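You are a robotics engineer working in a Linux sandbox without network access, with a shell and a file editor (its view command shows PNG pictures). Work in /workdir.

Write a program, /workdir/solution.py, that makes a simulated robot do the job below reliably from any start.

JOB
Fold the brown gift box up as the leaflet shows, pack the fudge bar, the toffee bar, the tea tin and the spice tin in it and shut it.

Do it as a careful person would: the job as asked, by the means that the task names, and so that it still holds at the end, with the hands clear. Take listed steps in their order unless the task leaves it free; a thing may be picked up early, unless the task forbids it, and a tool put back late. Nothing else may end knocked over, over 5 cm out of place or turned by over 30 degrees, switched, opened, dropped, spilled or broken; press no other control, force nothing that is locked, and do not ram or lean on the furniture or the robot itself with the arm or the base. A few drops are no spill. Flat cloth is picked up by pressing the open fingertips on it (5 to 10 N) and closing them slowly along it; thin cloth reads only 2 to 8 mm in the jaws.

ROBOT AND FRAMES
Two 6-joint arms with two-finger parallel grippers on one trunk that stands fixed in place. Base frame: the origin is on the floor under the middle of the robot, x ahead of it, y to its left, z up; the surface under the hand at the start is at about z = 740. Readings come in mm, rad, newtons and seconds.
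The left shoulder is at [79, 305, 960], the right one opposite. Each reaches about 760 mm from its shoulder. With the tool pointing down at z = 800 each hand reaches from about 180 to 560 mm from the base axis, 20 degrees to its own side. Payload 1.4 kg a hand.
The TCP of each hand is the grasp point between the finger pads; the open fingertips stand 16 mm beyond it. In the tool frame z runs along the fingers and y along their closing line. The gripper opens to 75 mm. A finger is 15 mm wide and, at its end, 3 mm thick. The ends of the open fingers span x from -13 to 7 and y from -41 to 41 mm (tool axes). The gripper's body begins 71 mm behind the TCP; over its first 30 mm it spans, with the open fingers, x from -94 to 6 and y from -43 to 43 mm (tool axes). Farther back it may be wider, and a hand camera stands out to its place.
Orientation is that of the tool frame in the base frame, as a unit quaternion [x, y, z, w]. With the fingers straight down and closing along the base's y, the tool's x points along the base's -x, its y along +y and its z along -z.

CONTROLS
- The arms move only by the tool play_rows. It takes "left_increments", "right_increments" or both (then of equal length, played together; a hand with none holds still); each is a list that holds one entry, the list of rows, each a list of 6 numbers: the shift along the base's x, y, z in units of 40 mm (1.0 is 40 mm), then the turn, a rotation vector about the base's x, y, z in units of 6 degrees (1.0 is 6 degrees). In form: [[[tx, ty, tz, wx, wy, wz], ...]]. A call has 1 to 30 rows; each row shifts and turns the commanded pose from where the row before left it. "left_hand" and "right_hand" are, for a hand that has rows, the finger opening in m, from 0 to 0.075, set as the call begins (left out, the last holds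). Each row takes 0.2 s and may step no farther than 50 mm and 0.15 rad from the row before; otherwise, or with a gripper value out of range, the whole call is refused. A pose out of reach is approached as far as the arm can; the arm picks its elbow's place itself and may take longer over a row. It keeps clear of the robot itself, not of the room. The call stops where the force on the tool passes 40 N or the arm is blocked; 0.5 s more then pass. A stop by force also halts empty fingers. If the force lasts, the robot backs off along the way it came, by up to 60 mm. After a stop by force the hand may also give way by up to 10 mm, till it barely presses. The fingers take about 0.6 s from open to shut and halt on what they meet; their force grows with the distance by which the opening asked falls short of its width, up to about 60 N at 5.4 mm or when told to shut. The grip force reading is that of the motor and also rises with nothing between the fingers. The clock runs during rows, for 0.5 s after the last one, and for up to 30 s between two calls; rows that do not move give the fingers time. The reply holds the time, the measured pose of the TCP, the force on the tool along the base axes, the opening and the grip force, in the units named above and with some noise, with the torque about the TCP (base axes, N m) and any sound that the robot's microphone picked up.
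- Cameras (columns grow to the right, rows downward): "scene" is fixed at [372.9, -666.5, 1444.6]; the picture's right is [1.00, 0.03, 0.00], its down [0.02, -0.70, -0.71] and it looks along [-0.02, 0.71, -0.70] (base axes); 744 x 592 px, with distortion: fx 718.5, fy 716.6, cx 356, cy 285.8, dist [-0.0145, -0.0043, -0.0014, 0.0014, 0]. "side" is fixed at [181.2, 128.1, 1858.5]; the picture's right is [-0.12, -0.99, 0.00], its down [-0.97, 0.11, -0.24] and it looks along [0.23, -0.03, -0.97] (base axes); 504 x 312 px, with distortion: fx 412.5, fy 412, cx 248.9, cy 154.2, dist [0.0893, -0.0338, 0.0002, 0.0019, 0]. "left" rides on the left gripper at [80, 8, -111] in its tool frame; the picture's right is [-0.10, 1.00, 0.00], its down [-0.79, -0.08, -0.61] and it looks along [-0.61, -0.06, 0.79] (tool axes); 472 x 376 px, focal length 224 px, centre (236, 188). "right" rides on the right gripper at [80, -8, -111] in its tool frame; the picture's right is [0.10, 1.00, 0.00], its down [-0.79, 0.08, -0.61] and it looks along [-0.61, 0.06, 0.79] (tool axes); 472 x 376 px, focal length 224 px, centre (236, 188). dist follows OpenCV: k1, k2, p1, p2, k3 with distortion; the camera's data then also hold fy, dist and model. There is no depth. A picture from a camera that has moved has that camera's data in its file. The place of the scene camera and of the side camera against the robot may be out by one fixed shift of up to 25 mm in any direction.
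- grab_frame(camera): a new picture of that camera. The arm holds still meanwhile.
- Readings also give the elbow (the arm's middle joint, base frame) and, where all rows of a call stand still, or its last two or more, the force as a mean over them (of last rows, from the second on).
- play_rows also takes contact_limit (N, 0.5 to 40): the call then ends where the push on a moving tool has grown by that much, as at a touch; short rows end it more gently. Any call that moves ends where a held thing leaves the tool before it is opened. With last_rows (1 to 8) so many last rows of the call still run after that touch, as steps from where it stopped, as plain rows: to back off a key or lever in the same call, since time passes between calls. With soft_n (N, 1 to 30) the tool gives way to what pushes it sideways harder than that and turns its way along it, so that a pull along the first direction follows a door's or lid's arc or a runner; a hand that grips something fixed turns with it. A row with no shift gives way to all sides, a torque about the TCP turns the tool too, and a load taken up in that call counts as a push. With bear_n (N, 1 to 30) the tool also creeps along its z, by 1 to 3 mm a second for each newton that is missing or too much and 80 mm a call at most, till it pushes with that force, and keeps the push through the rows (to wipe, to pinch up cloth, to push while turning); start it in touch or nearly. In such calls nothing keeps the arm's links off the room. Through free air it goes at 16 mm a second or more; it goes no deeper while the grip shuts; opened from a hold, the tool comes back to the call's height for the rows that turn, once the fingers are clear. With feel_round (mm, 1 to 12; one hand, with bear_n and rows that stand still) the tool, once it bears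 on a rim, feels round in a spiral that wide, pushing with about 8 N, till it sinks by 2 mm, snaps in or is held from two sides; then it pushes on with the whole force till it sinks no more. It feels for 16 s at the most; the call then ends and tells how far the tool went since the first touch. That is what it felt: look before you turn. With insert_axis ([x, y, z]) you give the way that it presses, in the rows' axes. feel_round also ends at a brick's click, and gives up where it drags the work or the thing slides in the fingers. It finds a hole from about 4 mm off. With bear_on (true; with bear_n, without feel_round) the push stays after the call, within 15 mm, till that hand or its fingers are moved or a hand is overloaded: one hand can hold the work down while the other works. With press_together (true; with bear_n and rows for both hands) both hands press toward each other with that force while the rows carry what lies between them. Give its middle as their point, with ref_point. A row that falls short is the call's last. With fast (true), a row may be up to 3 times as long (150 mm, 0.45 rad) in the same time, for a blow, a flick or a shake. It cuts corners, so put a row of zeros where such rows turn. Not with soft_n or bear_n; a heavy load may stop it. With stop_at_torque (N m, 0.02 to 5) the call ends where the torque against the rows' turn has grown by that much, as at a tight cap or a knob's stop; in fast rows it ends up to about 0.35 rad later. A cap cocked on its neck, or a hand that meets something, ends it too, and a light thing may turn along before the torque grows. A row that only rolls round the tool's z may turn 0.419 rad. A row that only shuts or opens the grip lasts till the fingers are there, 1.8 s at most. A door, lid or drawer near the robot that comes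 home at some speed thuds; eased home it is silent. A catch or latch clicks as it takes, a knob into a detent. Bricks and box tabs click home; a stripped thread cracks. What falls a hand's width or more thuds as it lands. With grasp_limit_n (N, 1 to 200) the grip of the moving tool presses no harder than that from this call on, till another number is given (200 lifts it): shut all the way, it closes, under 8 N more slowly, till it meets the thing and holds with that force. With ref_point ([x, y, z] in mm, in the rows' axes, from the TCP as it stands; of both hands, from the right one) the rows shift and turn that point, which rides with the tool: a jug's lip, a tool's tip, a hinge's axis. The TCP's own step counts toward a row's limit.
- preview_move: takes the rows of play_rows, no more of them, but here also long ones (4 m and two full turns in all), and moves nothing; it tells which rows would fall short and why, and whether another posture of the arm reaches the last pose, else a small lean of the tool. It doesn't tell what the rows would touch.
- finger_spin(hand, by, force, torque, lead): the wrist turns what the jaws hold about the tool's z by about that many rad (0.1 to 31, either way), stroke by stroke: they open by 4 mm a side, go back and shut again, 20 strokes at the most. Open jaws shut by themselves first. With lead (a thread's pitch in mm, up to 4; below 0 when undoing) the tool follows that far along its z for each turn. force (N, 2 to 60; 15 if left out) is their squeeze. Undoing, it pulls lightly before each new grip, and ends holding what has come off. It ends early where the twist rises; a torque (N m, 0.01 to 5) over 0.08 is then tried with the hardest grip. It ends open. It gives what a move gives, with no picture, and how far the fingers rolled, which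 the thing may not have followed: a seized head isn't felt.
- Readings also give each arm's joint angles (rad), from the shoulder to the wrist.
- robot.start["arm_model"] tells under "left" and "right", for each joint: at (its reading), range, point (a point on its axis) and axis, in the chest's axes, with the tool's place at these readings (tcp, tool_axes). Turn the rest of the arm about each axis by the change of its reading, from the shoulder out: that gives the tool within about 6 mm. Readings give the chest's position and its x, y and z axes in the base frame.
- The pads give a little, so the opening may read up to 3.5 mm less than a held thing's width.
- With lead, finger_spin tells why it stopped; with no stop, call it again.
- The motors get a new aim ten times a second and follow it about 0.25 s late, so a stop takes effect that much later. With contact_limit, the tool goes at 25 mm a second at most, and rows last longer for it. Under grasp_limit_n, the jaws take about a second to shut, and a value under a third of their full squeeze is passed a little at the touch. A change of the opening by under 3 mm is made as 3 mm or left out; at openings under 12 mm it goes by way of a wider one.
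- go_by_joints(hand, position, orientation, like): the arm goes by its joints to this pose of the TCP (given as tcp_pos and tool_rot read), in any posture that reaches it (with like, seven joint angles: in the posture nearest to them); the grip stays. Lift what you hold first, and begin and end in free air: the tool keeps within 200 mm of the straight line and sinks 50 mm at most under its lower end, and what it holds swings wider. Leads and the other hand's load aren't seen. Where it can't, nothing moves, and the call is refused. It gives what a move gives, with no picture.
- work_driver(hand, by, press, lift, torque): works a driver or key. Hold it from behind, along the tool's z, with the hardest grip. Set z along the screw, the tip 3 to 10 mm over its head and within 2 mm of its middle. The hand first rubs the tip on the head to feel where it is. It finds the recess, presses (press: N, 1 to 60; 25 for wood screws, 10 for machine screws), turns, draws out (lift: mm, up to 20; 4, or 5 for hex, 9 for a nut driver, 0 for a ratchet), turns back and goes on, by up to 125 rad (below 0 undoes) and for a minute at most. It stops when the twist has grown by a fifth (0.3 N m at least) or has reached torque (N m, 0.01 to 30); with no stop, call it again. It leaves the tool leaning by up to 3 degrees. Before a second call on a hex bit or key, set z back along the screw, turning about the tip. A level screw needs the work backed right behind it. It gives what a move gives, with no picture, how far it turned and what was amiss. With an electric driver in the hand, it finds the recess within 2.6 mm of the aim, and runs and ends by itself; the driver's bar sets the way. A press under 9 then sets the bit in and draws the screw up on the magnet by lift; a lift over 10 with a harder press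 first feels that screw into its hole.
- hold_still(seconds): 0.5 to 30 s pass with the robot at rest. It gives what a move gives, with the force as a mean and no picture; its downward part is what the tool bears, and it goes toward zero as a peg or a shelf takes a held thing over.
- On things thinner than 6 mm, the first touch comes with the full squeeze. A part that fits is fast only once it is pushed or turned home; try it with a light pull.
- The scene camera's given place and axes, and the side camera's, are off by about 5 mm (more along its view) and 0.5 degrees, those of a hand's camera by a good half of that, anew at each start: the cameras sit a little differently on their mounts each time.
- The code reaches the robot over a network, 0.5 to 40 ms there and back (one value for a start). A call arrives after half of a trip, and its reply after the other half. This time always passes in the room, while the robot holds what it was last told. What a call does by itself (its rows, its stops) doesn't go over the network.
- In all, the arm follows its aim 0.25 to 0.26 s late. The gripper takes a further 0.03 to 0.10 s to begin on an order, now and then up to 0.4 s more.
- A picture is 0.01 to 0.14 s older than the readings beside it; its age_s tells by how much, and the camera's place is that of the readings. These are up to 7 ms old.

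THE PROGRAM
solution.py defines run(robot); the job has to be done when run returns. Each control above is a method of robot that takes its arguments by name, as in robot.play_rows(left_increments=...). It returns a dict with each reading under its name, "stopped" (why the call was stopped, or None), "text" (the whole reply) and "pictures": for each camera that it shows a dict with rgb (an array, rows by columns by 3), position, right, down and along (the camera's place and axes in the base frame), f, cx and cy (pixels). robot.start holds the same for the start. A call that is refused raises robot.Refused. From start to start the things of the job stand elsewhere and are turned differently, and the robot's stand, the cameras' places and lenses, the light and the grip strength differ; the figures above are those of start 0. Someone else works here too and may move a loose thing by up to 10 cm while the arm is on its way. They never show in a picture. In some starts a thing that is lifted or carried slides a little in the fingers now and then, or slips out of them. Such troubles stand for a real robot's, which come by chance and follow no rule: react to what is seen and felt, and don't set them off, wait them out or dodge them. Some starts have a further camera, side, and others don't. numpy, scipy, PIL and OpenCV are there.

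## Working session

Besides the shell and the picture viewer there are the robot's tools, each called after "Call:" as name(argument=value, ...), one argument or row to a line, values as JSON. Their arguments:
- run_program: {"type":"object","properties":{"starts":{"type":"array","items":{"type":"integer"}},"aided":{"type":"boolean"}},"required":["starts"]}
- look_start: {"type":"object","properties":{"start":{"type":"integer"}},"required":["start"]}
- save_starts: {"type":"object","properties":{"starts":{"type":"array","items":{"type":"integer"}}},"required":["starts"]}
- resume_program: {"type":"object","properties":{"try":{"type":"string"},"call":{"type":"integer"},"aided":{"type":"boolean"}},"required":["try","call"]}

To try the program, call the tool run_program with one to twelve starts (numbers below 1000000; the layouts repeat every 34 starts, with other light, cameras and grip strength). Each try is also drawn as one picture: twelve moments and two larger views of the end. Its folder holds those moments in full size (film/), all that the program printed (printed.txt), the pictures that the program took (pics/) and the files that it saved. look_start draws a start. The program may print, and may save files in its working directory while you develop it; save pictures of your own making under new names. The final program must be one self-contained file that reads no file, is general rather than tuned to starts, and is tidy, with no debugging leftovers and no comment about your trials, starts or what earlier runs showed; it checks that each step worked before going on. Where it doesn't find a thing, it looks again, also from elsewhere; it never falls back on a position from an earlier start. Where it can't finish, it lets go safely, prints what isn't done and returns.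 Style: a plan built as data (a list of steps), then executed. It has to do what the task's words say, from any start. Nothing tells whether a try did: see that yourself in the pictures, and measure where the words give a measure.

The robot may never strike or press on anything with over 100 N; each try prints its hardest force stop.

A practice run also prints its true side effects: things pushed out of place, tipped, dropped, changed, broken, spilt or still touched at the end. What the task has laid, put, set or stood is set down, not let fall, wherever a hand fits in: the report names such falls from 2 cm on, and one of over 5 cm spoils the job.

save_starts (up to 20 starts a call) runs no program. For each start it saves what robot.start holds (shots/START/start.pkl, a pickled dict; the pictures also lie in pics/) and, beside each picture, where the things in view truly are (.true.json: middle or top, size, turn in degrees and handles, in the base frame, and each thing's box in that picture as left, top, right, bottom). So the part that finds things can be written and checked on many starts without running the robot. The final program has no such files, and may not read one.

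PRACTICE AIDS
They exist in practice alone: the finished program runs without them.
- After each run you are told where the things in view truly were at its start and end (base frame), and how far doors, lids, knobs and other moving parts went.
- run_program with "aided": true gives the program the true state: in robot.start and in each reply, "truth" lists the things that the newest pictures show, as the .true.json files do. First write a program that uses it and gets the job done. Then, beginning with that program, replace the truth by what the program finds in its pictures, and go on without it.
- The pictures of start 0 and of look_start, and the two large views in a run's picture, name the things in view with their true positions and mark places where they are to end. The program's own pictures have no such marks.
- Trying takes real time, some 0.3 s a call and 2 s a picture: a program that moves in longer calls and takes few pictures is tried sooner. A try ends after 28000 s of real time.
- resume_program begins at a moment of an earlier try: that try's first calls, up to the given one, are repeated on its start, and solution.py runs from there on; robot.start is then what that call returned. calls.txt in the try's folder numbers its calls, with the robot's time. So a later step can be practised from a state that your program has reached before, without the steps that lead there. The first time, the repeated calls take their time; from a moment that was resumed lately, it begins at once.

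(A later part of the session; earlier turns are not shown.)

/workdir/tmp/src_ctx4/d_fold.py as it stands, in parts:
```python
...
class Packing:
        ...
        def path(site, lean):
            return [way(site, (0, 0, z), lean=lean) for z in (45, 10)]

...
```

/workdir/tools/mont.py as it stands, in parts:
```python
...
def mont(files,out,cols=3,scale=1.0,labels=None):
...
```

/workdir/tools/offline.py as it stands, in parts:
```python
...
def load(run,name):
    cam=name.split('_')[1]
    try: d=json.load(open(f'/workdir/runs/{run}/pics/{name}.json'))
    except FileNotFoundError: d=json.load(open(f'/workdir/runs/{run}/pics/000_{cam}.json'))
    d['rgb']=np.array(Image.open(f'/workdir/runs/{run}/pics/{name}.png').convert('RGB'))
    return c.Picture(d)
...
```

```bash
cd /workdir && cat src/b_see.py; cat tools/probe.py tools/bench.py tools/stub.py
```

```text
# ---------------------------------------------------------------- the box and the sweets

Panel = namedtuple('Panel', 'parent crease out outline')
Sweet = namedtuple('Sweet', 'size round hues saturation')


def both_ways(*half):
    return [*half, *[(-x, y) for x, y in reversed(half)]]


def cut_blank():
    """The panels of the flat blank. Its axes: x across from the near to the far side, y from the front toward the lid."""
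    panels = {
        'floor': Panel(None, (0, 79.1), (0, -1), both_ways((84, -79.1), (84, 79.1))),
        'front wall': Panel('floor', (0, -79.1), (0, -1), both_ways((84, -130.1), (84, -79.1))),
        'wall top': Panel('front wall', (0, -130.1), (0, -1), both_ways((81, -136.8), (81, -130.1))),
        'inner wall': Panel('wall top', (0, -136.8), (0, -1),
                            both_ways((28, -185.5), (29.5, -188.3), (61.5, -188.3), (63, -185.5), (79, -185.5), (81, -136.8))),
        'back wall': Panel('floor', (0, 79.1), (0, 1), both_ways((84, 79.1), (84, 130.1))),
        'lid': Panel('back wall', (0, 130.1), (0, 1), both_ways((79.5, 130.1), (79.5, 278.2))),
        'flap': Panel('lid', (0, 278.2), (0, 1), both_ways((74, 278.2), (63, 320))),
    }
    side = [(84, -75.8), (135.4, -75.8), (135.4, 75.8), (84, 75.8)]
    ear = [(86, 75.8), (133, 75.8), (133, 114), (122, 133.5), (86, 133.5)]
    wing = [(79.5, 135), (86, 137), (96, 143), (105, 152), (114, 165), (122, 182), (122, 254), (79.5, 270)]
    for where, x in (('near', -1), ('far', 1)):
        panels[where + ' side'] = Panel('floor', (84 * x, 0), (x, 0), np.multiply(side, (x, 1)))
        panels[where + ' wing'] = Panel('lid', (79.5 * x, 0), (x, 0), np.multiply(wing, (x, 1)))
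        for end, y in (('front', -1), ('back', 1)):
            panels[f'{where} {end} ear'] = Panel(where + ' side', (0, 75.8 * y), (0, y), np.multiply(ear, (x, y)))
    return panels


PANELS = cut_blank()
RIM_PITCH = 4.5
SWEETS = {
    'fudge bar': Sweet((44, 62, 22), False, (30, 55), 0.62),
    'toffee bar': Sweet((44, 62, 22), False, (-15, 17), 0.5),
    'tea tin': Sweet((51, 51, 23), True, (70, 170), 0.25),
    'spice tin': Sweet((51, 51, 23), True, (200, 245), 0.31),
}


def panel_poses(angles):
    """The poses of all panels. The floor tips about the back crease, but only until the back wall lies on the table."""
    poses, angles = {None: frame(origin=UP * CARD / 2)}, {**angles, 'floor': min(angles['floor'], max(angles['back wall'], 0))}
    for name, panel in PANELS.items():
        rotation, pivot = turn((panel.out[1], -panel.out[0], 0), angles[name]), np.array([*panel.crease, 0])
        poses[name] = poses[panel.parent] @ frame(rotation, pivot - rotation @ pivot)
    return np.array([poses[name] for name in PANELS])


def sample_rims():
    """Points along the edges of all panels, the edges' directions there, and the panels' numbers."""
    samples = []
    for number, panel in enumerate(PANELS.values()):
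        corners = np.pad(np.array(panel.outline, float), ((0, 0), (0, 1)))
        for first, second in zip(corners, np.roll(corners, 1, 0)):
            count = int(norm(second - first) / RIM_PITCH)
            samples += [(first + (second - first) * (k + 0.5) / count, unit(second - first), number) for k in range(count)]
    return [np.array(column) for column in zip(*samples)]


RIM, RIM_WAY, RIM_PANEL = sample_rims()


# ---------------------------------------------------------------- seeing

Match = namedtuple('Match', 'box angles camera spread seen missed strain')
Sighting = namedtuple('Sighting', 'site misfit')
FOCUS = frame(origin=(0, 0, 180))
WORK_AREA = np.array(list(product(range(240, 700, 20), range(-400, 401, 20), [TABLE])))


class Picture:
    def __init__(self, data):
        self.rgb = data['rgb']
        self.focal, self.middle = np.array([data['f'], data.get('fy', data['f'])]), np.array([data['cx'], data['cy']]) - 0.5
        self.distortion = data.get('dist', np.zeros(5))
        self.given = self.pose = camera_pose(data)
        self.play = (15, 0.5)
        smooth = cv2.GaussianBlur(self.rgb.astype(np.float32), (0, 0), 0.7)
        self.hue, self.saturation, self.value = cv2.cvtColor(smooth, cv2.COLOR_RGB2HSV).transpose(2, 0, 1)
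        red, green, blue = np.log(smooth + 4).transpose(2, 0, 1)
        self.cardness, self.warmth = 2.6 * green - 1.6 * red - blue, red - blue
        spots = self.project(WORK_AREA)
        self.table_warmth = np.percentile([0.45, *read_at(self.warmth, spots[self.shows(spots)])], 85)

    def is_brown(self, warmth):
        """Whether a colour can be that of the card or the table."""
        return (warmth > max(self.table_warmth - 0.29, 0.15)) & (warmth < self.table_warmth + 0.46)

    def pixels(self, points):
        """Where points in the camera's axes are shown."""
        x, y = (points[..., k] / np.maximum(points[..., 2], 10) for k in (0, 1))
        (k1, k2, p1, p2, k3), r = self.distortion, np.minimum(x * x + y * y, 1)
        gain = 1 + r * (k1 + r * (k2 + r * k3)) + 2 * (p1 * y + p2 * x)
        return np.stack([x * gain + p2 * r, y * gain + p1 * r], -1) * self.focal + self.middle

    def project(self, points):
        return self.pixels(place(inverse(self.pose), points))

    def shows(self, pixels, border=4):
        return ((pixels > border) & (pixels < np.array(self.rgb.shape[1::-1]) - 1 - border)).all(-1)

    def cast(self, points, height=0):
        """Where the lines of sight through points meet a level over the table."""
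        eye = self.pose[:3, 3]
        return eye + (points - eye) * (eye[2] - TABLE - height) / np.maximum(eye[2] - points[..., 2:], 1)


def read_at(layer, pixels, order=1):
    return map_coordinates(layer, [pixels[..., 1], pixels[..., 0]], order=order, mode='nearest')


def silhouette(shape, poses, to_pixels):
    mask = np.zeros(shape, np.uint8)
    for pose, panel in zip(poses, PANELS.values()):
        for height in (-CARD / 2, 0, CARD / 2):
            corners = to_pixels(place(pose, [(*corner, height) for corner in panel.outline]))
            cv2.fillPoly(mask, [np.round(corners * 8).astype(np.int32)], 1, shift=3)
    return mask


def search_box(picture, box, angles, turns, radius):
    """The best place for the box within a radius, by the contrast along its outline."""
    cell, half = 4, 100
    count = half + int(radius / cell)
    grid = np.stack(np.meshgrid(*[np.arange(-count, count + 1) * cell] * 2, [0]), -1)[:, :, 0] + box[:3, 3]
    pixels = picture.project(grid)
    usable = (picture.shows(pixels) & picture.is_brown(read_at(picture.warmth, pixels))).astype(np.float32)
    values = read_at(cv2.GaussianBlur(picture.cardness, (0, 0), 1), pixels)
    level = np.median(values[usable > 0]) if usable.any() else 0
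    values = np.clip(values - level, -0.12, 0.12) * usable
    values -= cv2.GaussianBlur(values, (0, 0), 5) / (cv2.GaussianBlur(usable, (0, 0), 5) + 1e-3) * usable
    found, poses = [], panel_poses(angles)
    for angle in turns:
        turned = nudged(box, (0, 0, angle))
        mask = silhouette((2 * half + 1,) * 2, turned @ poses, lambda points: (picture.cast(points) - box[:3, 3])[:, :2] / cell + half)
        _, score, _, spot = cv2.minMaxLoc(cv2.matchTemplate(values, mask.astype(np.float32), cv2.TM_CCORR))
        found.append((frame(origin=(*(np.array(spot) + half - count) * cell, 0)) @ turned, score))
    return max(found, key=lambda entry: entry[1])[0]


def trace_outline(picture, poses, reach):
    """Follows the expected outline and finds the true edge within reach pixels of it.

    Gives the samples' points and panels, the outward normals in the picture, how far out the edge is (nan if unseen),
    and each sample's worth, which is less where several edges lie in one line of sight.
    """
    mask = silhouette(picture.cardness.shape, poses, picture.pixels)
    middle, ahead, above = (picture.pixels(place_each(poses[RIM_PANEL], RIM + step)) for step in (0, RIM_WAY, UP))
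    along = unit(ahead - middle)
    normal, depth = along[:, ::-1] * (1, -1), norm(above - middle)[:, None] * CARD / 2 + 2
    normal *= np.where(read_at(mask, middle + normal * depth, 0), -1, 1)[:, None]
    points = RIM + np.sign(((above - middle) * normal).sum(1))[:, None] * UP * CARD / 2
    spots = picture.pixels(place_each(poses[RIM_PANEL], points))
    covered = np.array([read_at(mask, spots + normal * k, 0) for k in (-6, -3, 2, 4, 7)]).T
    keep = picture.shows(spots, 6) & (covered == (1, 1, 0, 0, 0)).all(1)
    points, panels, spots, normal, along, pitch = (each[keep] for each in (points, RIM_PANEL, spots, normal, along, norm(ahead - middle)))
    steps = np.arange(-reach - 6, reach + 7)
    strips = spots[:, None, None] + normal[:, None, None] * steps[:, None, None] + along[:, None, None] * np.arange(-2, 3)[:, None]
    profile, warmth = read_at(picture.cardness, strips).mean(2), read_at(picture.warmth, strips).mean(2)
    foreign = maximum_filter1d(~picture.is_brown(warmth), 7, axis=1)[:, 6:-6]
    blur = 3 if reach > 10 else 1.6
    drop = -gaussian_filter1d(profile, blur, order=1, axis=1)[:, 6:-6] * blur * 2.5
    peaks = (drop[:, 1:-1] >= drop[:, :-2]) & (drop[:, 1:-1] > drop[:, 2:]) & (drop[:, 1:-1] > 0.025) & ~foreign[:, 1:-1]
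    best = (peaks * np.minimum(drop[:, 1:-1], 0.09) * (1 - 0.4 * (steps[7:-7] / reach) ** 2)).argmax(1) + 1
    before, top, after = (drop[np.arange(len(best)), best + k] for k in (-1, 0, 1))
    offset = np.where(peaks.any(1), best - reach + 0.5 * (before - after) / np.minimum(before - 2 * top + after, -1e-9), np.nan)
    keep = peaks.any(1) & (abs(offset) < 2) | ~foreign[:, reach] | peaks.any(1) & (reach > 10)
    lengthwise, crosswise = (abs(axis @ spots.T - (axis * spots).sum(1)[:, None]) for axis in (along, normal))
    layers = (np.maximum(1 - lengthwise / (RIM_PITCH * pitch[:, None] + 0.01), 0) * (crosswise < 4)).sum(1)
    return points[keep], panels[keep], normal[keep], offset[keep], np.minimum(2 / layers, 1)[keep]


def match_box(pictures, box, angles, loose=(), box_play=(30, 10), reaches=(20, 14, 9, 6, 4), slack=1):
    """Fits the box's place, the angles of the loose panels and the cameras' poses to the outline in some pictures."""
    play = np.concatenate([box_play[:1], box_play, [15] * len(loose), *[np.repeat(p.play, 3) * slack for p in pictures]]) + 1e-3
    values, shared = np.zeros(len(play)), 3 + len(loose)

    def state(values, number=0):
        moved = nudged(box, values)
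        bent = {**angles, **{name: angles[name] + more for name, more in zip(loose, values[3:])}}
        camera = pictures[number].pose @ FOCUS @ twist(values[shared + 6 * number:][:6]) @ inverse(FOCUS)
        return moved, bent, camera, inverse(camera) @ moved @ panel_poses(bent)

    def measure(number, reach):
        picture, own = pictures[number], np.r_[:shared, shared + 6 * number + np.arange(6)]
        points, panels, normal, offset, worth = trace_outline(picture, state(values, number)[3], reach)
        shown = [(picture.pixels(place_each(state(values + step, number)[3][panels], points)) * normal).sum(1)
                 for step in (0, *np.eye(len(play))[own] / 10)]
        return (shown[1:] - shown[0]).T @ np.eye(len(play))[own] * 10, offset, worth

    for reach in reaches:
        slopes, offset, worth = map(np.concatenate, zip(*(measure(number, reach) for number in range(len(pictures)))))
        found, offset, change = np.isfinite(offset), np.nan_to_num(offset), np.zeros(len(play))
        for scale in np.geomspace(reach / 2, max(reach / 8, 0.7), 6):
            weights = found / (1 + ((offset - slopes @ change) / scale) ** 2) / (4 * scale) ** 2
            sharpness = slopes.T @ (slopes * weights[:, None]) + np.diag(play ** -2)
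            change = np.linalg.solve(sharpness, slopes.T @ (weights * offset) - values / play ** 2)
        values = values + change
    good = found & (abs(offset - slopes @ change) < 1.8)
    return Match(*state(values)[:3], np.linalg.inv(sharpness), worth @ good, worth @ ~good, ((values / play)[shared:] ** 2).sum())


def merit(match):
    return match.seen - match.missed - 3 * match.strain


def sight_cut_edge(picture, box, angles, panel):
    """The angle of a side, an ear or a wing by its upper edge, where the open flutes of the card look speckled."""
    speckle = abs(cv2.cornerMinEigenVal(picture.value / np.percentile(picture.value[:200], 70), 5)) ** 0.5
    number, choices = list(PANELS).index(panel), range(-70, 135) if panel.endswith('ear') else range(25, 120)
    edge, slips = RIM[(RIM_PANEL == number) & (abs(RIM[:, 0]) > 121)], np.outer(range(-4, 5), box[:3, 1])[:, None]
    points = np.array([place(box @ panel_poses({**angles, panel: angle})[number], edge) + slips for angle in choices])
    pixels = picture.project(points)
    scores = (np.tanh(read_at(speckle, pixels) / 0.1) * picture.shows(pixels)).mean(2).max(1)
    require(scores.max() > 1.5 * np.median(scores), f'the {panel} is not in sight')
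    return choices[scores.argmax()]


def corners_of(sweet):
    turns = np.arange(0, 360, 15)
    plan = np.c_[cos(turns), sin(turns)] if sweet.round else np.array(list(product((-1, 1), repeat=2)))
    return np.array([(x / 2, y / 2, z) for x, y in plan for z in (0, 1)]) * sweet.size


def patches_of(picture, sweet):
    """The outlines of the patches of a sweet's colour, for several limits of saturation."""
    tinted = ((picture.hue - sweet.hues[0]) % 360 < np.ptp(sweet.hues)) & (picture.value > 20)
    for limit in sweet.saturation + np.linspace(-0.1, 0.1, 5):
        mask = cv2.morphologyEx(np.uint8(tinted & (picture.saturation > limit)), cv2.MORPH_CLOSE, np.ones((3, 3)))
        yield from (outline[:, 0] for outline in cv2.findContours(mask, cv2.RETR_LIST, cv2.CHAIN_APPROX_NONE)[0] if len(outline) > 40)


def sight_sweet(picture, sweet):
    """The sites of the patches that have a sweet's colour and shape; one without the white label has to fit closely."""
    turns, corners, found = np.arange(0, 360, 10), corners_of(sweet), []
    ways, label = np.array([cos(turns), sin(turns)]), list(product(range(-12, 13, 4), range(-12, 13, 4), sweet.size[2:]))
    pale = picture.value * (1 - picture.saturation)
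    for outline in patches_of(picture, sweet):
        ray = picture.pose[:3, :3] @ (*(outline.mean(0) - picture.middle) / picture.focal, 1)
        depth = (picture.pose[2, 3] - TABLE - 12) / max(-ray[2], 0.01)
        spot, scale, extent = picture.pose[:3, 3] + ray * depth, depth / picture.focal[0], (outline @ ways).max(0) + 0.3
        if not (140 < spot[0] < 820 and abs(spot[1]) < 720 and 35 < np.ptp(outline, 0).max() * scale < 120):
            continue

        def errors(values):
            return ((picture.project(place(on_table(*values), corners)) @ ways).max(0) - extent) * scale

        fits = [least_squares(errors, (*spot[:2], yaw), loss='soft_l1', max_nfev=15) for yaw in (10, 70, 130)[2 * sweet.round:]]
        best = min(fits, key=lambda fit: fit.cost)
        top = picture.project(place(on_table(*best.x), label))
        white = (read_at(picture.saturation, top) < 0.33) & (read_at(pale, top) > 1.5 * np.percentile(read_at(pale, outline), 40))
        found.append(Sighting(on_table(*best.x), abs(best.fun).mean() + 6 * (white.mean() < 0.4)))
    return sorted((sighting for sighting in found if sighting.misfit < 7.5), key=lambda sighting: sighting.misfit)
def run(robot):
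    import pickle
    o=[robot.start]+[robot.grab_frame(camera=c) for c in('scene','left','right')]
    pickle.dump(o,open('probe.pkl','wb'))
    open('reply.txt','w').write(robot.start.get('text',''))
"""resume in the middle of an unaided try with the calibration of another run of that start"""
import pickle,dev
from core import *
def load(robot,run,step):
    j=dev.Dev(robot);R=j.robot;truth=dict(R.truth);dev.core.print=lambda *a:R.say('!!',R.n,*a)
    d,j.hands.arms,_,R.truth=pickle.load(open('/workdir/runs/%s/ck_%d.pkl'%(run,step),'rb'));j.__dict__.update(d)
    for c in('scene','left','right'):R.grab_frame(c)
    j.hands.take(R.hold_still(seconds=.5));j.box=R.box();return j
def pretend(arm,*goals):
    """set the model's command as if the arm had been sent through the goals"""
    arm.restart()
    for g in goals:arm.advance(g)
import sys; sys.path.insert(0,'/workdir/tools')
import dev
def run(robot):dev.go(robot)
```

```bash
cd /workdir && wc -l runs/085_start275/calls.txt runs/085_start281/calls.txt && head -5 runs/085_start275/calls.txt | cut -c1-300; ls runs/085_start275/pics | grep png | awk -F_ '$1>480' | tr '\n' ' '; cat tools/mont.py; cat tools/dev.py
```

```text
  453 runs/085_start275/calls.txt
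  858 runs/085_start281/calls.txt
 1311 total
1 3.4 s play_rows
2 6.7 s play_rows
3 6.7 s grab_frame
4 7.5 s grab_frame
5 11.3 s play_rows
import sys,cv2,numpy as np
def mont(files,out,cols=3,scale=1.0,labels=None):
    ims=[cv2.imread(f) if isinstance(f,str) else f for f in files]
    ims=[cv2.resize(i,None,fx=scale,fy=scale,interpolation=cv2.INTER_AREA if scale<1 else cv2.INTER_CUBIC) for i in ims]
    h=max(i.shape[0] for i in ims);w=max(i.shape[1] for i in ims)
    rows=(len(ims)+cols-1)//cols
    M=np.zeros((rows*h,cols*w,3),np.uint8)
    for k,i in enumerate(ims):
        r,c=divmod(k,cols)
        M[r*h:r*h+i.shape[0],c*w:c*w+i.shape[1]]=i
        t=labels[k] if labels else (files[k][-28:] if isinstance(files[k],str) else str(k))
        cv2.putText(M,t,(c*w+3,r*h+12),0,0.42,(0,255,255),1)
    cv2.imwrite(out,M)
if __name__=='__main__':
    mont(sys.argv[4:],sys.argv[1],int(sys.argv[2]),float(sys.argv[3]))
"""development harness round core.py: trace.txt (all calls), sum.txt (steps, looks), log.pkl (looks), ck_N.pkl (before step N)"""
import sys,os,pickle,traceback;sys.path[:0]=['/workdir/tools','/workdir']
import numpy as np,core
from core import *
DRY=sys.argv[0].endswith('dry.py')
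if DRY:core.require=lambda c,m,r=core.require:r(c or 'pressed home' in m,m)
ab=lambda n:{'floor':'-','front wall':'FW','back wall':'BW','wall top':'wt','inner wall':'iw','lid':'lid','flap':'flap'}.get(n) or ''.join(w[0] for w in n.split())
fi=lambda v:','.join('%d'%round(x) for x in v)
def caller():
    f=sys._getframe();o=[]
    while f:
        if f.f_code.co_filename.endswith(('core.py','solution.py')) and f.f_code.co_name not in('move','run','execute','travel'):o.append(f.f_code.co_name[:8]+(':%d'%f.f_lineno if not o else ''))
        f=f.f_back
    return '<'.join(o[:1+(o[0][:4] in('appr','park','insp'))]) if o else ''
class Spy:
    def __init__(s,robot):
        s.r=robot;s.start=dict(robot.start);s.Refused=robot.Refused;s.truth={};s.log=[];s.errs=[];s.n=0;s.note(robot.start);s.last=robot.start;s.job=None;s.prev={}
        s.tr=open('trace.txt','w',buffering=1);s.su=open('sum.txt','w',buffering=1)
        s0=pickle.load(open('/workdir/shots/0/start.pkl','rb'));s.start={**s0,**s.start,'pictures':{**s0['pictures'],**(s.start.get('pictures') or {})}}
    def say(s,*a):print(*a,file=s.tr);print(*a,file=s.su)
    def note(s,r):
        for t in r.get('truth',[]): s.truth[t['name'].replace('brown gift box ','')]=t
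    def angles(s):
        m=s.job.mirror
        return {**FLAT,**{n.replace('lid ','').replace('right','far' if m>0 else 'near').replace('left','near' if m>0 else 'far'):t['now'] for n,t in s.truth.items() if 'now' in t}}
    def box(s):
        b=s.truth['brown gift box'];return s.job.G@on_table(*b['centre'][:2],b['yaw'])@frame(origin=(0,-(79*(1-cos(b['tilt']))+2)*bool(s.job.angles['floor']),0))@np.diag([s.job.mirror,1,1,1])
    def state(s):
        if 'brown gift box' not in s.truth:return ''
        b=s.truth['brown gift box'];B=s.box();D={'B':(*map(int,B[:2,3]),int(heading(B[:,0])),b['tilt'])}
        D.update({ab(n):round(a) for n,a in s.angles().items()})
        D.update({n[:3]:(*map(int,place(s.job.G,s.truth[n]['centre'])),s.truth[n]['tilt']) for n in SWEETS if n in s.truth})
        ch={k:v for k,v in D.items() if np.abs(np.subtract(v,s.prev.get(k,0))).max()>2.5};s.prev.update(ch)
        return ' '.join(f'{k}:{v}'.replace(' ','') for k,v in ch.items())
    def play_rows(s,**k):
        r=s.r.play_rows(**k);s.n+=1;s.note(r);s.last=r;h='left' if 'left_increments' in k else 'right'
        a=[x for x in s.job.hands.arms if x.name==h][0];a.take(r);e=place(a.pose,TIP)-place(a.goal.pose,TIP)
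        s.errs.append((h,a.aim,a.joints,a.sense,a.bias,a.goal.wrench,caller()))
        extra=[l[:150] for l in r['text'].split('\n') if not l.startswith(('left_','right_','chest','time_s','stops so')) and 'joints allow' not in l and l.strip()!='heard: click, click']
        line=f"{s.n} {caller()} {h[0]} e{fi(e)} F{fi(r[h+'_contact_force'])} w{r[h+'_width']:.0f}"+' CLICK'*('click' in r['text']),s.state(),*extra
        s.say(*line) if extra else print(*line,file=s.tr)
        return r
    def grab_frame(s,camera):
        r=s.r.grab_frame(camera=camera);s.n+=1;s.note(r);s.data=r['pictures'][camera];return r
    def go_by_joints(s,**k):s.n+=1;s.last=s.r.go_by_joints(**k);return s.last
    def hold_still(s,**k):s.n+=1;s.last=s.r.hold_still(**k);s.note(s.last);return s.last
class Dev(Job):
    crutch=False
    def __init__(s,robot):
        spy=Spy(robot);spy.job=s;s.G=np.eye(4);super().__init__(spy)
    def picture(s,arm=None):
        p=super().picture(arm);R=s.robot
        R.log.append(dict(n=R.n,who=caller(),data=R.data,pose=p.pose,play=p.play,arm=arm and arm.name,joints=arm and arm.joints,read=arm and arm.read,box=s.box,angles=dict(s.angles),truth=dict(R.truth),G=s.G));return p
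    def look(s,arm,guesses=(),edges=(),pinned=False):
        R=s.robot
        if DRY:
            s.angles.update({k:-35 for k in edges if s.angles[k]==0})
            for g in guesses:
                s.angles.update(min(g,key=lambda b:sum(abs(s.angles[k]-v-(35 if 'ear' in k and s.angles[k]==0 else 0)+(15 if g[0].get(k)==4 else 0)) for k,v in b.items())))
            return
        old=s.box
        try:super().look(arm,guesses,edges,pinned)
        finally:
            names=list(dict.fromkeys(k for g in guesses for k in g[0]))+list(edges);e=R.log[-1];e.update(guesses=guesses,edges=edges)
            if 'brown gift box' in R.truth:
                A=R.angles();d,w=gap(R.box(),s.box);e.update(tbox=R.box(),tangles=A);bad=norm(d)>7 or abs(w[2])>.04 or any(abs(s.angles[k]-A[k])>7 for k in names)
                line=f'   look {R.n} {caller()} err {fi([*d[:2],np.degrees(w[2])])}',*[f'{ab(k)} {s.angles[k]:.0f}/{A[k]:.0f}' for k in names]
                R.say(*line,'VISION') if bad else print(*line,file=R.tr)
                if s.crutch and bad:
                    s.angles.update({k:A[k] for k in names})
                    if norm(d)>6 or abs(w[2])>.05:s.box=R.box()
            else:print(f'   look {R.n} {caller()} moved {fi(gap(old,s.box)[0][:2])}',*[f'{ab(k)} {s.angles[k]:.0f}' for k in names],file=R.tr)
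    def seat_tabs(s):
        if DRY:s.hands.heard='click'
        super().seat_tabs()
    def foremost(s):
        o=super().foremost();R=s.robot
        if 'brown gift box' in R.truth:R.say('   room %.1f'%o[0],o[1],*[n[:3]+' '+fi(place(inverse(s.box),s.sweets[n][:3,3])[:2])+'/'+fi(place(inverse(R.box())@s.G,R.truth[n]['centre'])[:2]) for n in SWEETS])
        return o
    def choose_grip(s,name,site):
        g=super().choose_grip(name,site);print('   grip',name,fi(site[:2,3]),*((g.arm.name,*g[1:]) if g else '-'),file=s.robot.tr);return g
    def spot_sweets(s,picture,names,*a):
        if DRY:return list(names) if s.angles['flap']==90 else []
        left=super().spot_sweets(picture,names,*a);R=s.robot;R.log[-1]['sweets']=list(names)
        print('   spot',R.n,*[n[:3]+(' -' if n in left else ' '+fi((s.sweets[n][:3,3]-(place(s.G,R.truth[n]['centre']) if n in R.truth else 0))[:2])) for n in names],file=R.tr);return left
def go(robot,resume=None,until=99,crutch=False,exact=True):
    j=Dev(robot);R=j.robot;first=0;core.print=lambda *a:R.say('!!',R.n,*a)
    if resume:
        first=resume[1];d,j.hands.arms,R.n,R.truth=pickle.load(open('/workdir/runs/%s/ck_%d.pkl'%resume,'rb'));j.__dict__.update(d)
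        if DRY:
            for a in j.hands.arms:robot.set(a.name,a.command,a.aim)
    j.crutch=crutch
    try:
        for i,step in list(enumerate(PLAN))[first:until]:
            if DRY and i==0:
                j.mirror=np.sign(cos(R.truth['brown gift box']['yaw']));j.box=R.box();j.scene=np.eye(4);j.sweets={n:on_table(*R.truth[n]['centre'][:2],R.truth[n]['yaw']+90) for n in SWEETS};continue
            if not DRY and i>first:
                if not exact:j.hands.take(R.hold_still(seconds=.5))
                pickle.dump(({k:v for k,v in j.__dict__.items() if k not in('robot','hands')},j.hands.arms,R.n,R.truth),open(f'ck_{i}.pkl','wb'))
            n=R.n;A0=R.angles();ok=j.execute(step)
            if i==0 and ok and R.truth:j.G=j.box@inverse(R.box());R.say('gauge',fi([*(j.box[:2,3]-R.truth['brown gift box']['centre'][:2]),heading(j.G[:,0])]),'mirror',j.mirror,*[fi(np.degrees(a.offsets)) for a in j.hands.arms])
            A=R.angles();R.say(f"== {i} {step.title.replace('the ','')} {n}-{R.n} t{R.last['time_s']:.0f}",*[f'{ab(k)}:{A[k]:.0f}' for k in A if abs(A[k]-A0[k])>3])
            if not ok:break
        else:
            if until>=len(PLAN):j.let_go();R.say('DONE',*[f'{ab(k)}:{a:.0f}' for k,a in R.angles().items() if abs(a-90)>3 and k!='floor'])
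    except Exception:R.say(traceback.format_exc()[-700:])
    finally:
        if not DRY:pickle.dump(dict(log=R.log,errs=R.errs),open('log.pkl','wb'))
```

View /workdir/runs/085_start275/film.png

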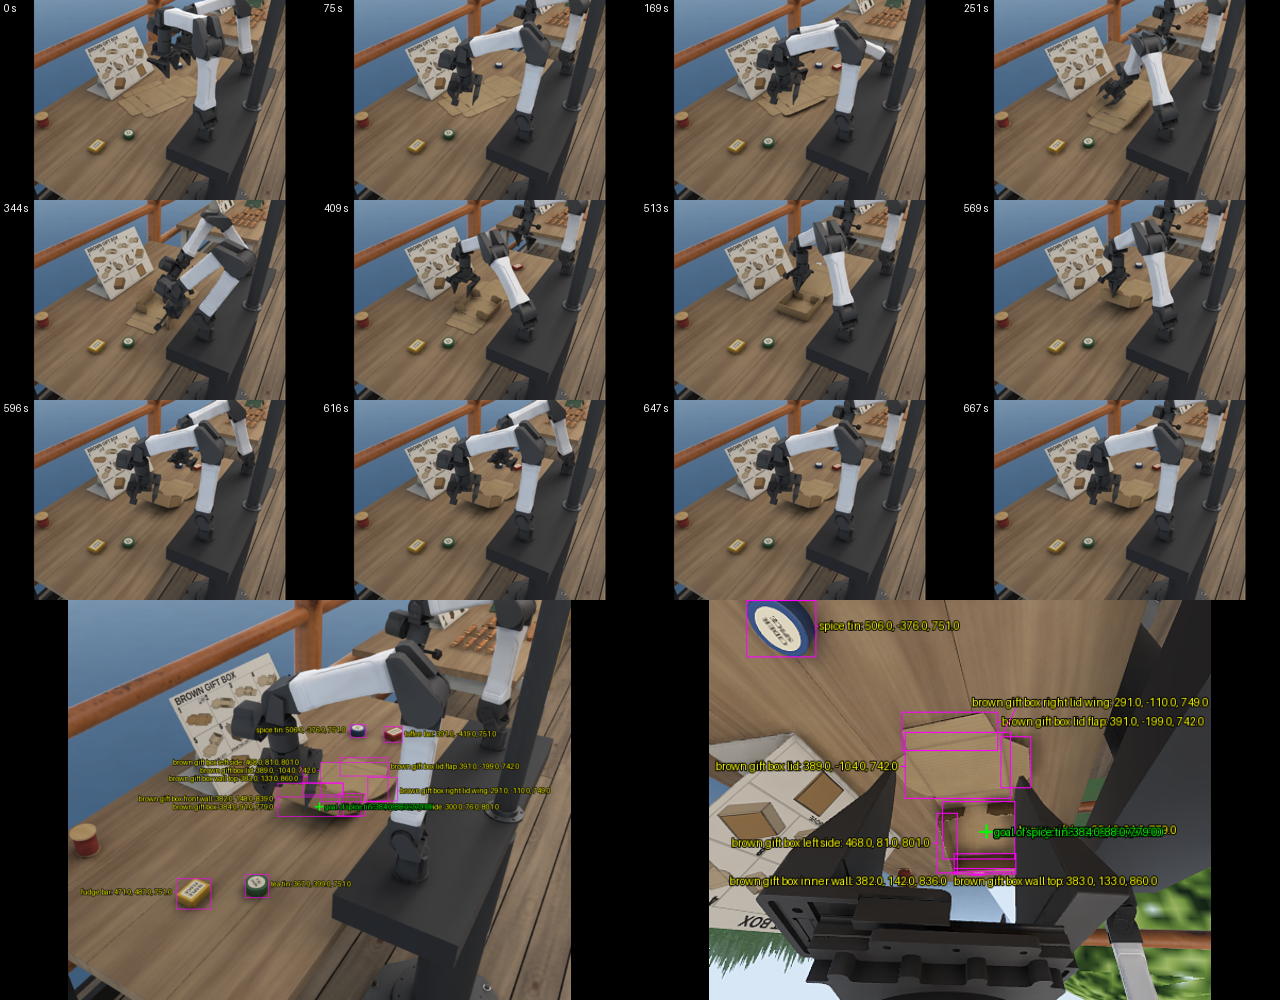

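```bash
cd /workdir; sed -n 330,560p runs/085_start281/calls.txt | awk '{printf "%s:%s%s ", $1,$2,substr($4,1,1)}'; echo; ls runs/085_start281/pics | grep png | wc -l; cat runs/085_start281/pics/004_scene.json; ls runs/085_start281/pics | grep png | awk -F_ '$1>430 && $1<800' | tr '\n' ' '
```

```text
330:484.4p 331:488.2p 332:492.1p 333:492.1g 334:492.2g 335:493.6p 336:495.8p 337:497.3p 338:500.1p 339:500.1g 340:500.1g 341:501.5p 342:502.8p 343:507.6p 344:511.3p 345:512.1p 346:513.2p 347:514.1p 348:516.7p 349:516.7g 350:516.7g 351:521.7p 352:521.7g 353:521.8g 354:526.9p 355:527.0g 356:527.0g 357:529.8p 358:532.4p 359:532.4g 360:532.5g 361:536.1p 362:537.2p 363:538.4p 364:539.5p 365:540.9p 366:542.5p 367:543.8p 368:544.9p 369:546.0p 370:547.7p 371:549.3p 372:551.0p 373:553.0p 374:554.3p 375:556.0p 376:559.1p 377:560.7p 378:560.7g 379:560.8g 380:563.5p 381:563.5g 382:563.5g 383:566.5p 384:566.5g 385:566.6g 386:570.4p 387:571.2p 388:573.7p 389:574.5p 390:576.0p 391:577.9p 392:580.1p 393:581.4p 394:584.6p 395:585.9p 396:585.9g 397:586.0g 398:589.0p 399:589.1g 400:589.1g 401:592.7p 402:593.9p 403:595.1p 404:596.2p 405:598.1p 406:599.7p 407:601.0p 408:602.1p 409:603.2p 410:604.9p 411:606.5p 412:608.2p 413:609.3p 414:610.6p 415:612.3p 416:615.5p 417:618.2p 418:618.2g 419:618.2g 420:621.3p 421:621.3g 422:621.4g 423:625.4p 424:626.2p 425:628.5p 426:629.5p 427:631.0p 428:632.9p 429:635.1p 430:636.2p 431:639.4p 432:640.7p 433:640.7g 434:640.8g 435:645.1p 436:645.1g 437:645.1g 438:648.8p 439:649.9p 440:651.0p 441:652.7p 442:654.5p 443:656.2p 444:657.4p 445:658.6p 446:659.7p 447:661.5p 448:663.1p 449:664.8p 450:665.9p 451:667.1p 452:668.9p 453:672.0p 454:674.0p 455:674.0g 456:674.0g 457:676.7p 458:676.8g 459:676.8g 460:680.4p 461:681.5p 462:682.7p 463:684.3p 464:685.7p 465:686.8p 466:688.0p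 467:689.2p 468:692.3p 469:693.9p 470:693.9g 471:693.9g 472:696.2p 473:696.2g 474:696.3g 475:699.9p 476:700.7p 477:703.2p 478:704.0p 479:705.5p 480:708.4p 481:711.2p 482:712.3p 483:715.5p 484:716.8p 485:716.8g 486:716.9g 487:721.6p 488:721.7g 489:721.7g 490:724.3p 491:728.1p 492:731.8p 493:734.4p 494:734.4g 495:734.4g 496:736.7p 497:738.9p 498:739.8p 499:740.8p 500:741.7p 501:743.4p 502:746.2p 503:746.2g 504:746.2g 505:748.6p 506:751.0p 507:751.9p 508:752.8p 509:753.8p 510:754.7p 511:756.2p 512:758.6p 513:762.3p 514:763.9p 515:767.0p 516:769.0p 517:769.0g 518:769.0g 519:772.1p 520:774.5p 521:774.5g 522:774.5g 523:775.9p 524:777.3p 525:779.6p 526:780.8p 527:781.7p 528:784.0p 529:784.1g 530:784.1g 531:790.7p 532:790.8g 533:791.8p 534:791.8g 535:792.6p 536:793.8p 537:797.5p 538:803.7p 539:805.4p 540:806.3p 541:807.7p 542:808.6p 543:808.6g 544:812.1p 545:816.6p 546:816.7g 547:819.2p 548:819.2g 549:820.3p 550:820.3g 551:823.0p 552:823.0g 553:824.1p 554:824.1g 555:825.1p 556:826.2p 557:829.9p 558:832.3p 559:834.0p 560:835.0p 
258
{"position": [66.9, 742.0, 1365.2], "right": [-0.8499, -0.527, 0.0], "down": [-0.3187, 0.5139, -0.7964], "along": [0.4197, -0.6769, -0.6047], "f": 629.3, "cx": 356.0, "cy": 285.8, "fy": 627.7, "dist": [-0.0145, -0.0043, -0.0014, 0.0014, 0], "model": "radial", "age_s": 0.099}447_right.png 448_scene.png 450_right.png 451_scene.png 462_right.png 463_scene.png 465_right.png 466_scene.png 484_right.png 485_scene.png 487_right.png 488_scene.png 499_right.png 500_scene.png 502_right.png 503_scene.png 514_right.png 515_scene.png 517_right.png 518_scene.png 523_right.png 524_scene.png 532_right.png 533_scene.png 546_right.png 547_scene.png 550_left.png 551_scene.png 558_left.png 559_scene.png 561_left.png 563_left.png 572_left.png 575_right.png 577_right.png 579_right.png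 581_right.png 583_right.png 593_right.png 595_right.png 597_right.png 606_right.png 609_left.png 611_left.png 621_left.png 624_right.png 626_right.png 635_right.png 638_left.png 639_scene.png 640_left.png 642_left.png 644_left.png 645_scene.png 647_left.png 648_scene.png 655_left.png 656_scene.png 669_left.png 670_left.png 671_scene.png 678_scene.png 680_left.png 681_scene.png 683_left.png 685_left.png 686_scene.png 688_left.png 689_scene.png 696_left.png 697_scene.png 704_scene.png 706_left.png 707_scene.png 709_left.png 711_left.png 712_scene.png 714_left.png 715_scene.png 717_left.png 718_scene.png 725_left.png 726_scene.png 733_left.png 734_scene.png 741_scene.png 743_left.png 744_scene.png 746_left.png 748_left.png 749_scene.png 751_left.png 752_scene.png 754_left.png 755_scene.png 762_left.png 763_scene.png 770_left.png 771_scene.png 778_scene.png 780_left.png 781_scene.png 783_left.png 785_left.png 786_scene.png 788_left.png 789_scene.png 791_left.png 792_scene.png 799_left.png 
```

View /workdir/runs/085_start281/film.png

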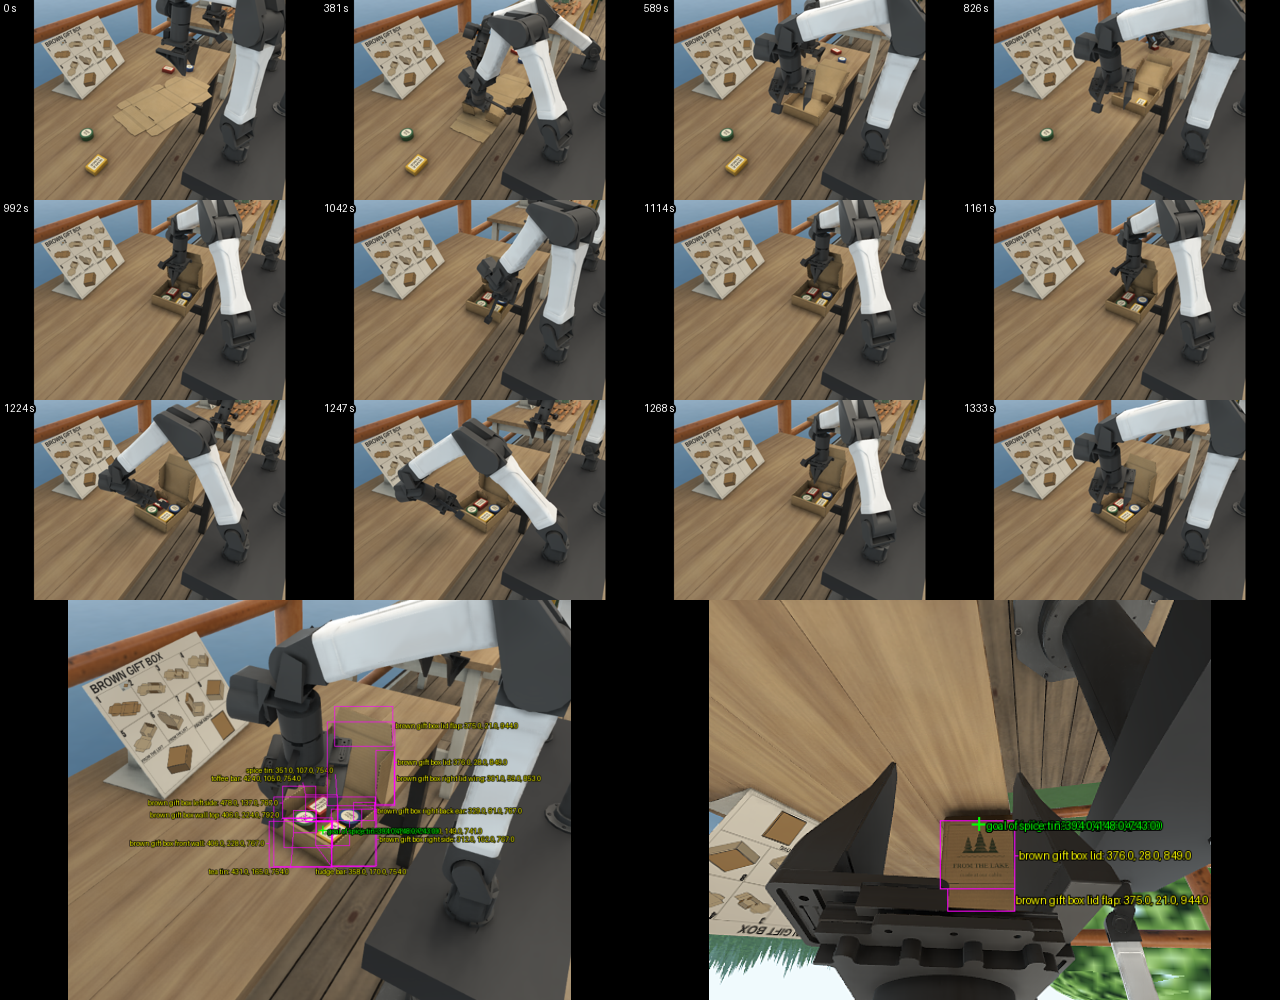

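```bash
cd /workdir && cp tools/probe.py solution.py && grep -n "== 13\|== 14\|== 15" runs/083_start148/trace.txt runs/083_start150/trace.txt; sed -n '/== 13/,/== 14/p' runs/083_start148/trace.txt | tail -22; grep -E "^(45[0-9]|46[0-9]) " runs/083_start148/calls.txt | awk '{printf "%s:%s%s ", $1,$2,substr($4,1,1)}'
```

```text
runs/083_start148/trace.txt:379:== 13 fold far wing 387-424 t614 fw:61
runs/083_start148/trace.txt:413:== 14 fold flap 424-461 t671 flap:69
runs/083_start148/trace.txt:443:== 15 square wings 461-494 t722 BW:22 nw:93 fw:94
runs/083_start150/trace.txt:351:== 13 fold far wing 357-394 t592 fw:61
runs/083_start150/trace.txt:385:== 14 fold flap 394-431 t649 flap:70
runs/083_start150/trace.txt:414:== 15 square wings 431-463 t701 BW:22 nw:93 fw:93
438 stroke:917 r e-5,-7,2 F-1,-7,20 w57 flap:35
439 stroke:917 r e-6,-11,3 F-1,-8,19 w51 flap:44
440 stroke:917 r e-7,-14,4 F0,-7,17 w46 B:(382,101,0,25) flap:52
441 stroke:919 r e-5,-13,5 F3,0,17 w69 flap:23
442 pry:926 r e-2,-5,1 F6,1,-1 w74 
443 rock_bac:877 r e-1,0,-3 F0,0,-2 w74 B:(382,110,0,0)
444 gauge:1041 r e2,0,-2 F0,1,2 w74 
   look 446 gauge:1042 err 1,0,0 flap 22/23
447 approach:894<pinch r e1,0,-4 F3,1,0 w74 
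   look 449 approach:895<pinch err 0,0,0
450 pinch:945 r e-4,1,3 F-1,0,2 w74 B:(382,105,0,18)
451 pinch:946 r e-5,0,0 F-2,0,1 w74 
452 pinch:947 r e-3,7,9 F-2,-1,6 w2 B:(383,102,0,25) flap:88
453 pinch:953 r e-3,1,3 F-4,-2,1 w2 
454 drag:1000 r e-3,1,2 F-4,0,0 w2 B:(386,93,0,24)
455 fold_pan:1066 r e-2,0,-1 F-4,-5,4 w2 flap:134
456 fold_pan:1069 r e-5,0,-2 F-4,-1,0 w2 flap:89
457 fold_pan:1070 r e-5,0,-2 F-1,0,-2 w40 B:(385,94,0,21) flap:69
458 rock_bac:877 r e-4,2,0 F0,0,-2 w40 B:(385,100,0,0)
459 gauge:1041 r e-3,0,1 F-4,-2,-1 w75 
   look 461 gauge:1042 err -1,1,0 flap 69/69
== 14 fold flap 424-461 t671 flap:69
450:654.3p 451:655.0p 452:657.5p 453:658.2p 454:659.8p 455:662.7p 456:665.4p 457:666.5p 458:669.6p 459:671.0p 460:671.0g 461:671.0g 462:675.9p 463:675.9g 464:675.9g 465:678.6p 466:682.3p 467:686.0p 468:688.6p 469:688.6g 
```

Call:
resume_program(
  try="085_start281",
  call=480,
  aided=true,
)

```text
start 281: the program ran to its end; ended at 709 s after 3 calls; force stops 1, the hardest at 40 N; side effects: giftbox lid is still touched; giftbox flap is still touched; picture: runs/086_start281/film.png
truly, at the start (base frame, mm): brown gift box middle [439.0, 117.0, 741.0], turned 164.0 degrees; fudge bar middle [443.0, 497.0, 751.0], turned 90.0 degrees; brown gift box inside top [438.0, 115.0, 743.0], turned 164.0 degrees; toffee bar middle [547.0, -190.0, 751.0], turned -177.0 degrees; tea tin middle [572.0, 417.0, 751.0], turned 175.0 degrees; spice tin middle [453.0, -269.0, 751.0], turned 86.0 degrees; brown gift box right side middle [333.0, 148.0, 741.0], turned to -0.0 degrees (shut 90.0, open 0.0); brown gift box right front ear middle [363.0, 249.0, 741.0], turned to -0.0 degrees (shut 90.0, open 0.0); brown gift box right back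 ear middle [304.0, 48.0, 741.0], turned to 0.0 degrees (shut 90.0, open 0.0); brown gift box front wall middle [468.0, 218.0, 741.0], turned to -0.0 degrees (shut 90.0, open 0.0); brown gift box back wall middle [409.0, 16.0, 741.0], turned to -0.0 degrees (shut 90.0, open 0.0); brown gift box wall top middle [476.0, 245.0, 741.0], turned to -0.0 degrees (shut 90.0, open 0.0); brown gift box lid flap middle [355.0, -170.0, 741.0], turned to 0.0 degrees (shut 90.0, open 0.0); brown gift box right lid wing middle [285.0, -54.0, 741.0], turned to 0.0 degrees (shut 90.0, open 0.0); brown gift box inner wall middle [484.0, 273.0, 741.0], turned to -0.0 degrees (shut 90.0, open 0.0); brown gift box lid middle [381.0, -79.0, 741.0], turned to -0.0 degrees (shut 90.0, open 0.0)
truly, at the end (base frame, mm): brown gift box middle [388.0, 103.0, 776.0], turned -180.0 degrees; fudge bar middle [443.0, 497.0, 751.0], turned 90.0 degrees; brown gift box inside top [388.0, 101.0, 776.0], turned -180.0 degrees; toffee bar middle [509.0, -501.0, 751.0], turned 157.0 degrees; tea tin middle [572.0, 417.0, 751.0], turned 175.0 degrees; spice tin middle [428.0, -402.0, 751.0], turned 68.0 degrees; brown gift box lid flap middle [391.0, -151.0, 796.0], turned to 109.8 degrees (shut 90.0, open 0.0); brown gift box lid middle [390.0, -91.0, 760.0], turned to 14.5 degrees (shut 90.0, open 0.0); brown gift box right lid wing middle [301.0, -91.0, 777.0], turned to 60.8 degrees (shut 90.0, open 0.0); brown gift box left lid wing middle [479.0, -89.0, 777.0], turned to 61.1 degrees (shut 90.0, open 0.0); brown gift box back wall middle [389.0, 6.0, 741.0], turned to 25.7 degrees (shut 90.0, open 0.0); brown gift box right back ear middle [334.0, 21.0, 765.0], turned to 84.6 degrees (shut 90.0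, open 0.0); brown gift box left back ear middle [445.0, 23.0, 766.0], turned to 87.1 degrees (shut 90.0, open 0.0); brown gift box front wall middle [388.0, 164.0, 833.0], turned to 89.4 degrees (shut 90.0, open 0.0); brown gift box wall top middle [388.0, 150.0, 855.0], turned to 89.2 degrees (shut 90.0, open 0.0); brown gift box inner wall middle [388.0, 157.0, 831.0], turned to 90.0 degrees (shut 90.0, open 0.0)
truly, parts that move: brown gift box right side turns from 90 (shut) to 0 (open) degrees: -0 at the start, -0 to 161 on the way, 90.1 at the end; brown gift box right front ear turns from 90 (shut) to 0 (open) degrees: -0 at the start, -78.1 to 169.8 on the way, 89.6 at the end; brown gift box right back ear turns from 90 (shut) to 0 (open) degrees: 0 at the start, -78 to 167.8 on the way, 84.6 at the end; brown gift box front wall turns from 90 (shut) to 0 (open) degrees: -0 at the start, -0 to 90.5 on the way, 89.4 at the end; brown gift box back wall turns from 90 (shut) to 0 (open) degrees: -0 at the start, -1.6 to 87.5 on the way, 25.7 at the end; brown gift box wall top turns from 90 (shut) to 0 (open) degrees: -0 at the start, -0 to 97.5 on the way, 89.2 at the end; brown gift box lid flap turns from 90 (shut) to 0 (open) degrees: 0 at the start, 0 to 109.8 on the way, 109.8 at the end; brown gift box right lid wing turns from 90 (shut) to 0 (open) degrees: 0 at the start, 0 to 119.7 on the way, 60.8 at the end
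```

```bash
cd /workdir && cat runs/086_start281/reply.txt | grep -v "^left\|chest"; python - <<'E'
import pickle,sys,cv2
sys.path.insert(0,'tools')
from mont import mont
o=pickle.load(open('runs/086_start281/probe.pkl','rb'))
ims=[list(x['pictures'].values())[0]['rgb'][...,::-1].copy() for x in o[1:]]
ims=[cv2.resize(ims[0],(472,376))]+ims[1:]+['runs/085_start281/pics/%s.png'%n for n in('499_right','502_right','514_right')]
mont(ims,'/tmp/m.png',3)
E
```

```text
time_s: 708.4
right_tcp_pos: [388.2, -156.2, 794.4]
right_tool_rot: [-0.004, 0.939, -0.343, -0.036]
right_contact_force: [-3.9, -3.3, 19.2]
right_ft_torque: [2.66, -0.75, 0.3]
right_width: 4.1
right_grip_force: 49.8
right_joint angles: [0.579, 1.119, 0.0, 1.065, 1.449, 2.1, 0.707]
right_elbow: [275.9, -158.9, 1075.0]
right joints allow a turn about the tool's z of: [1.222, -2.793]
stops so far: 1, the hardest at 40 N
```

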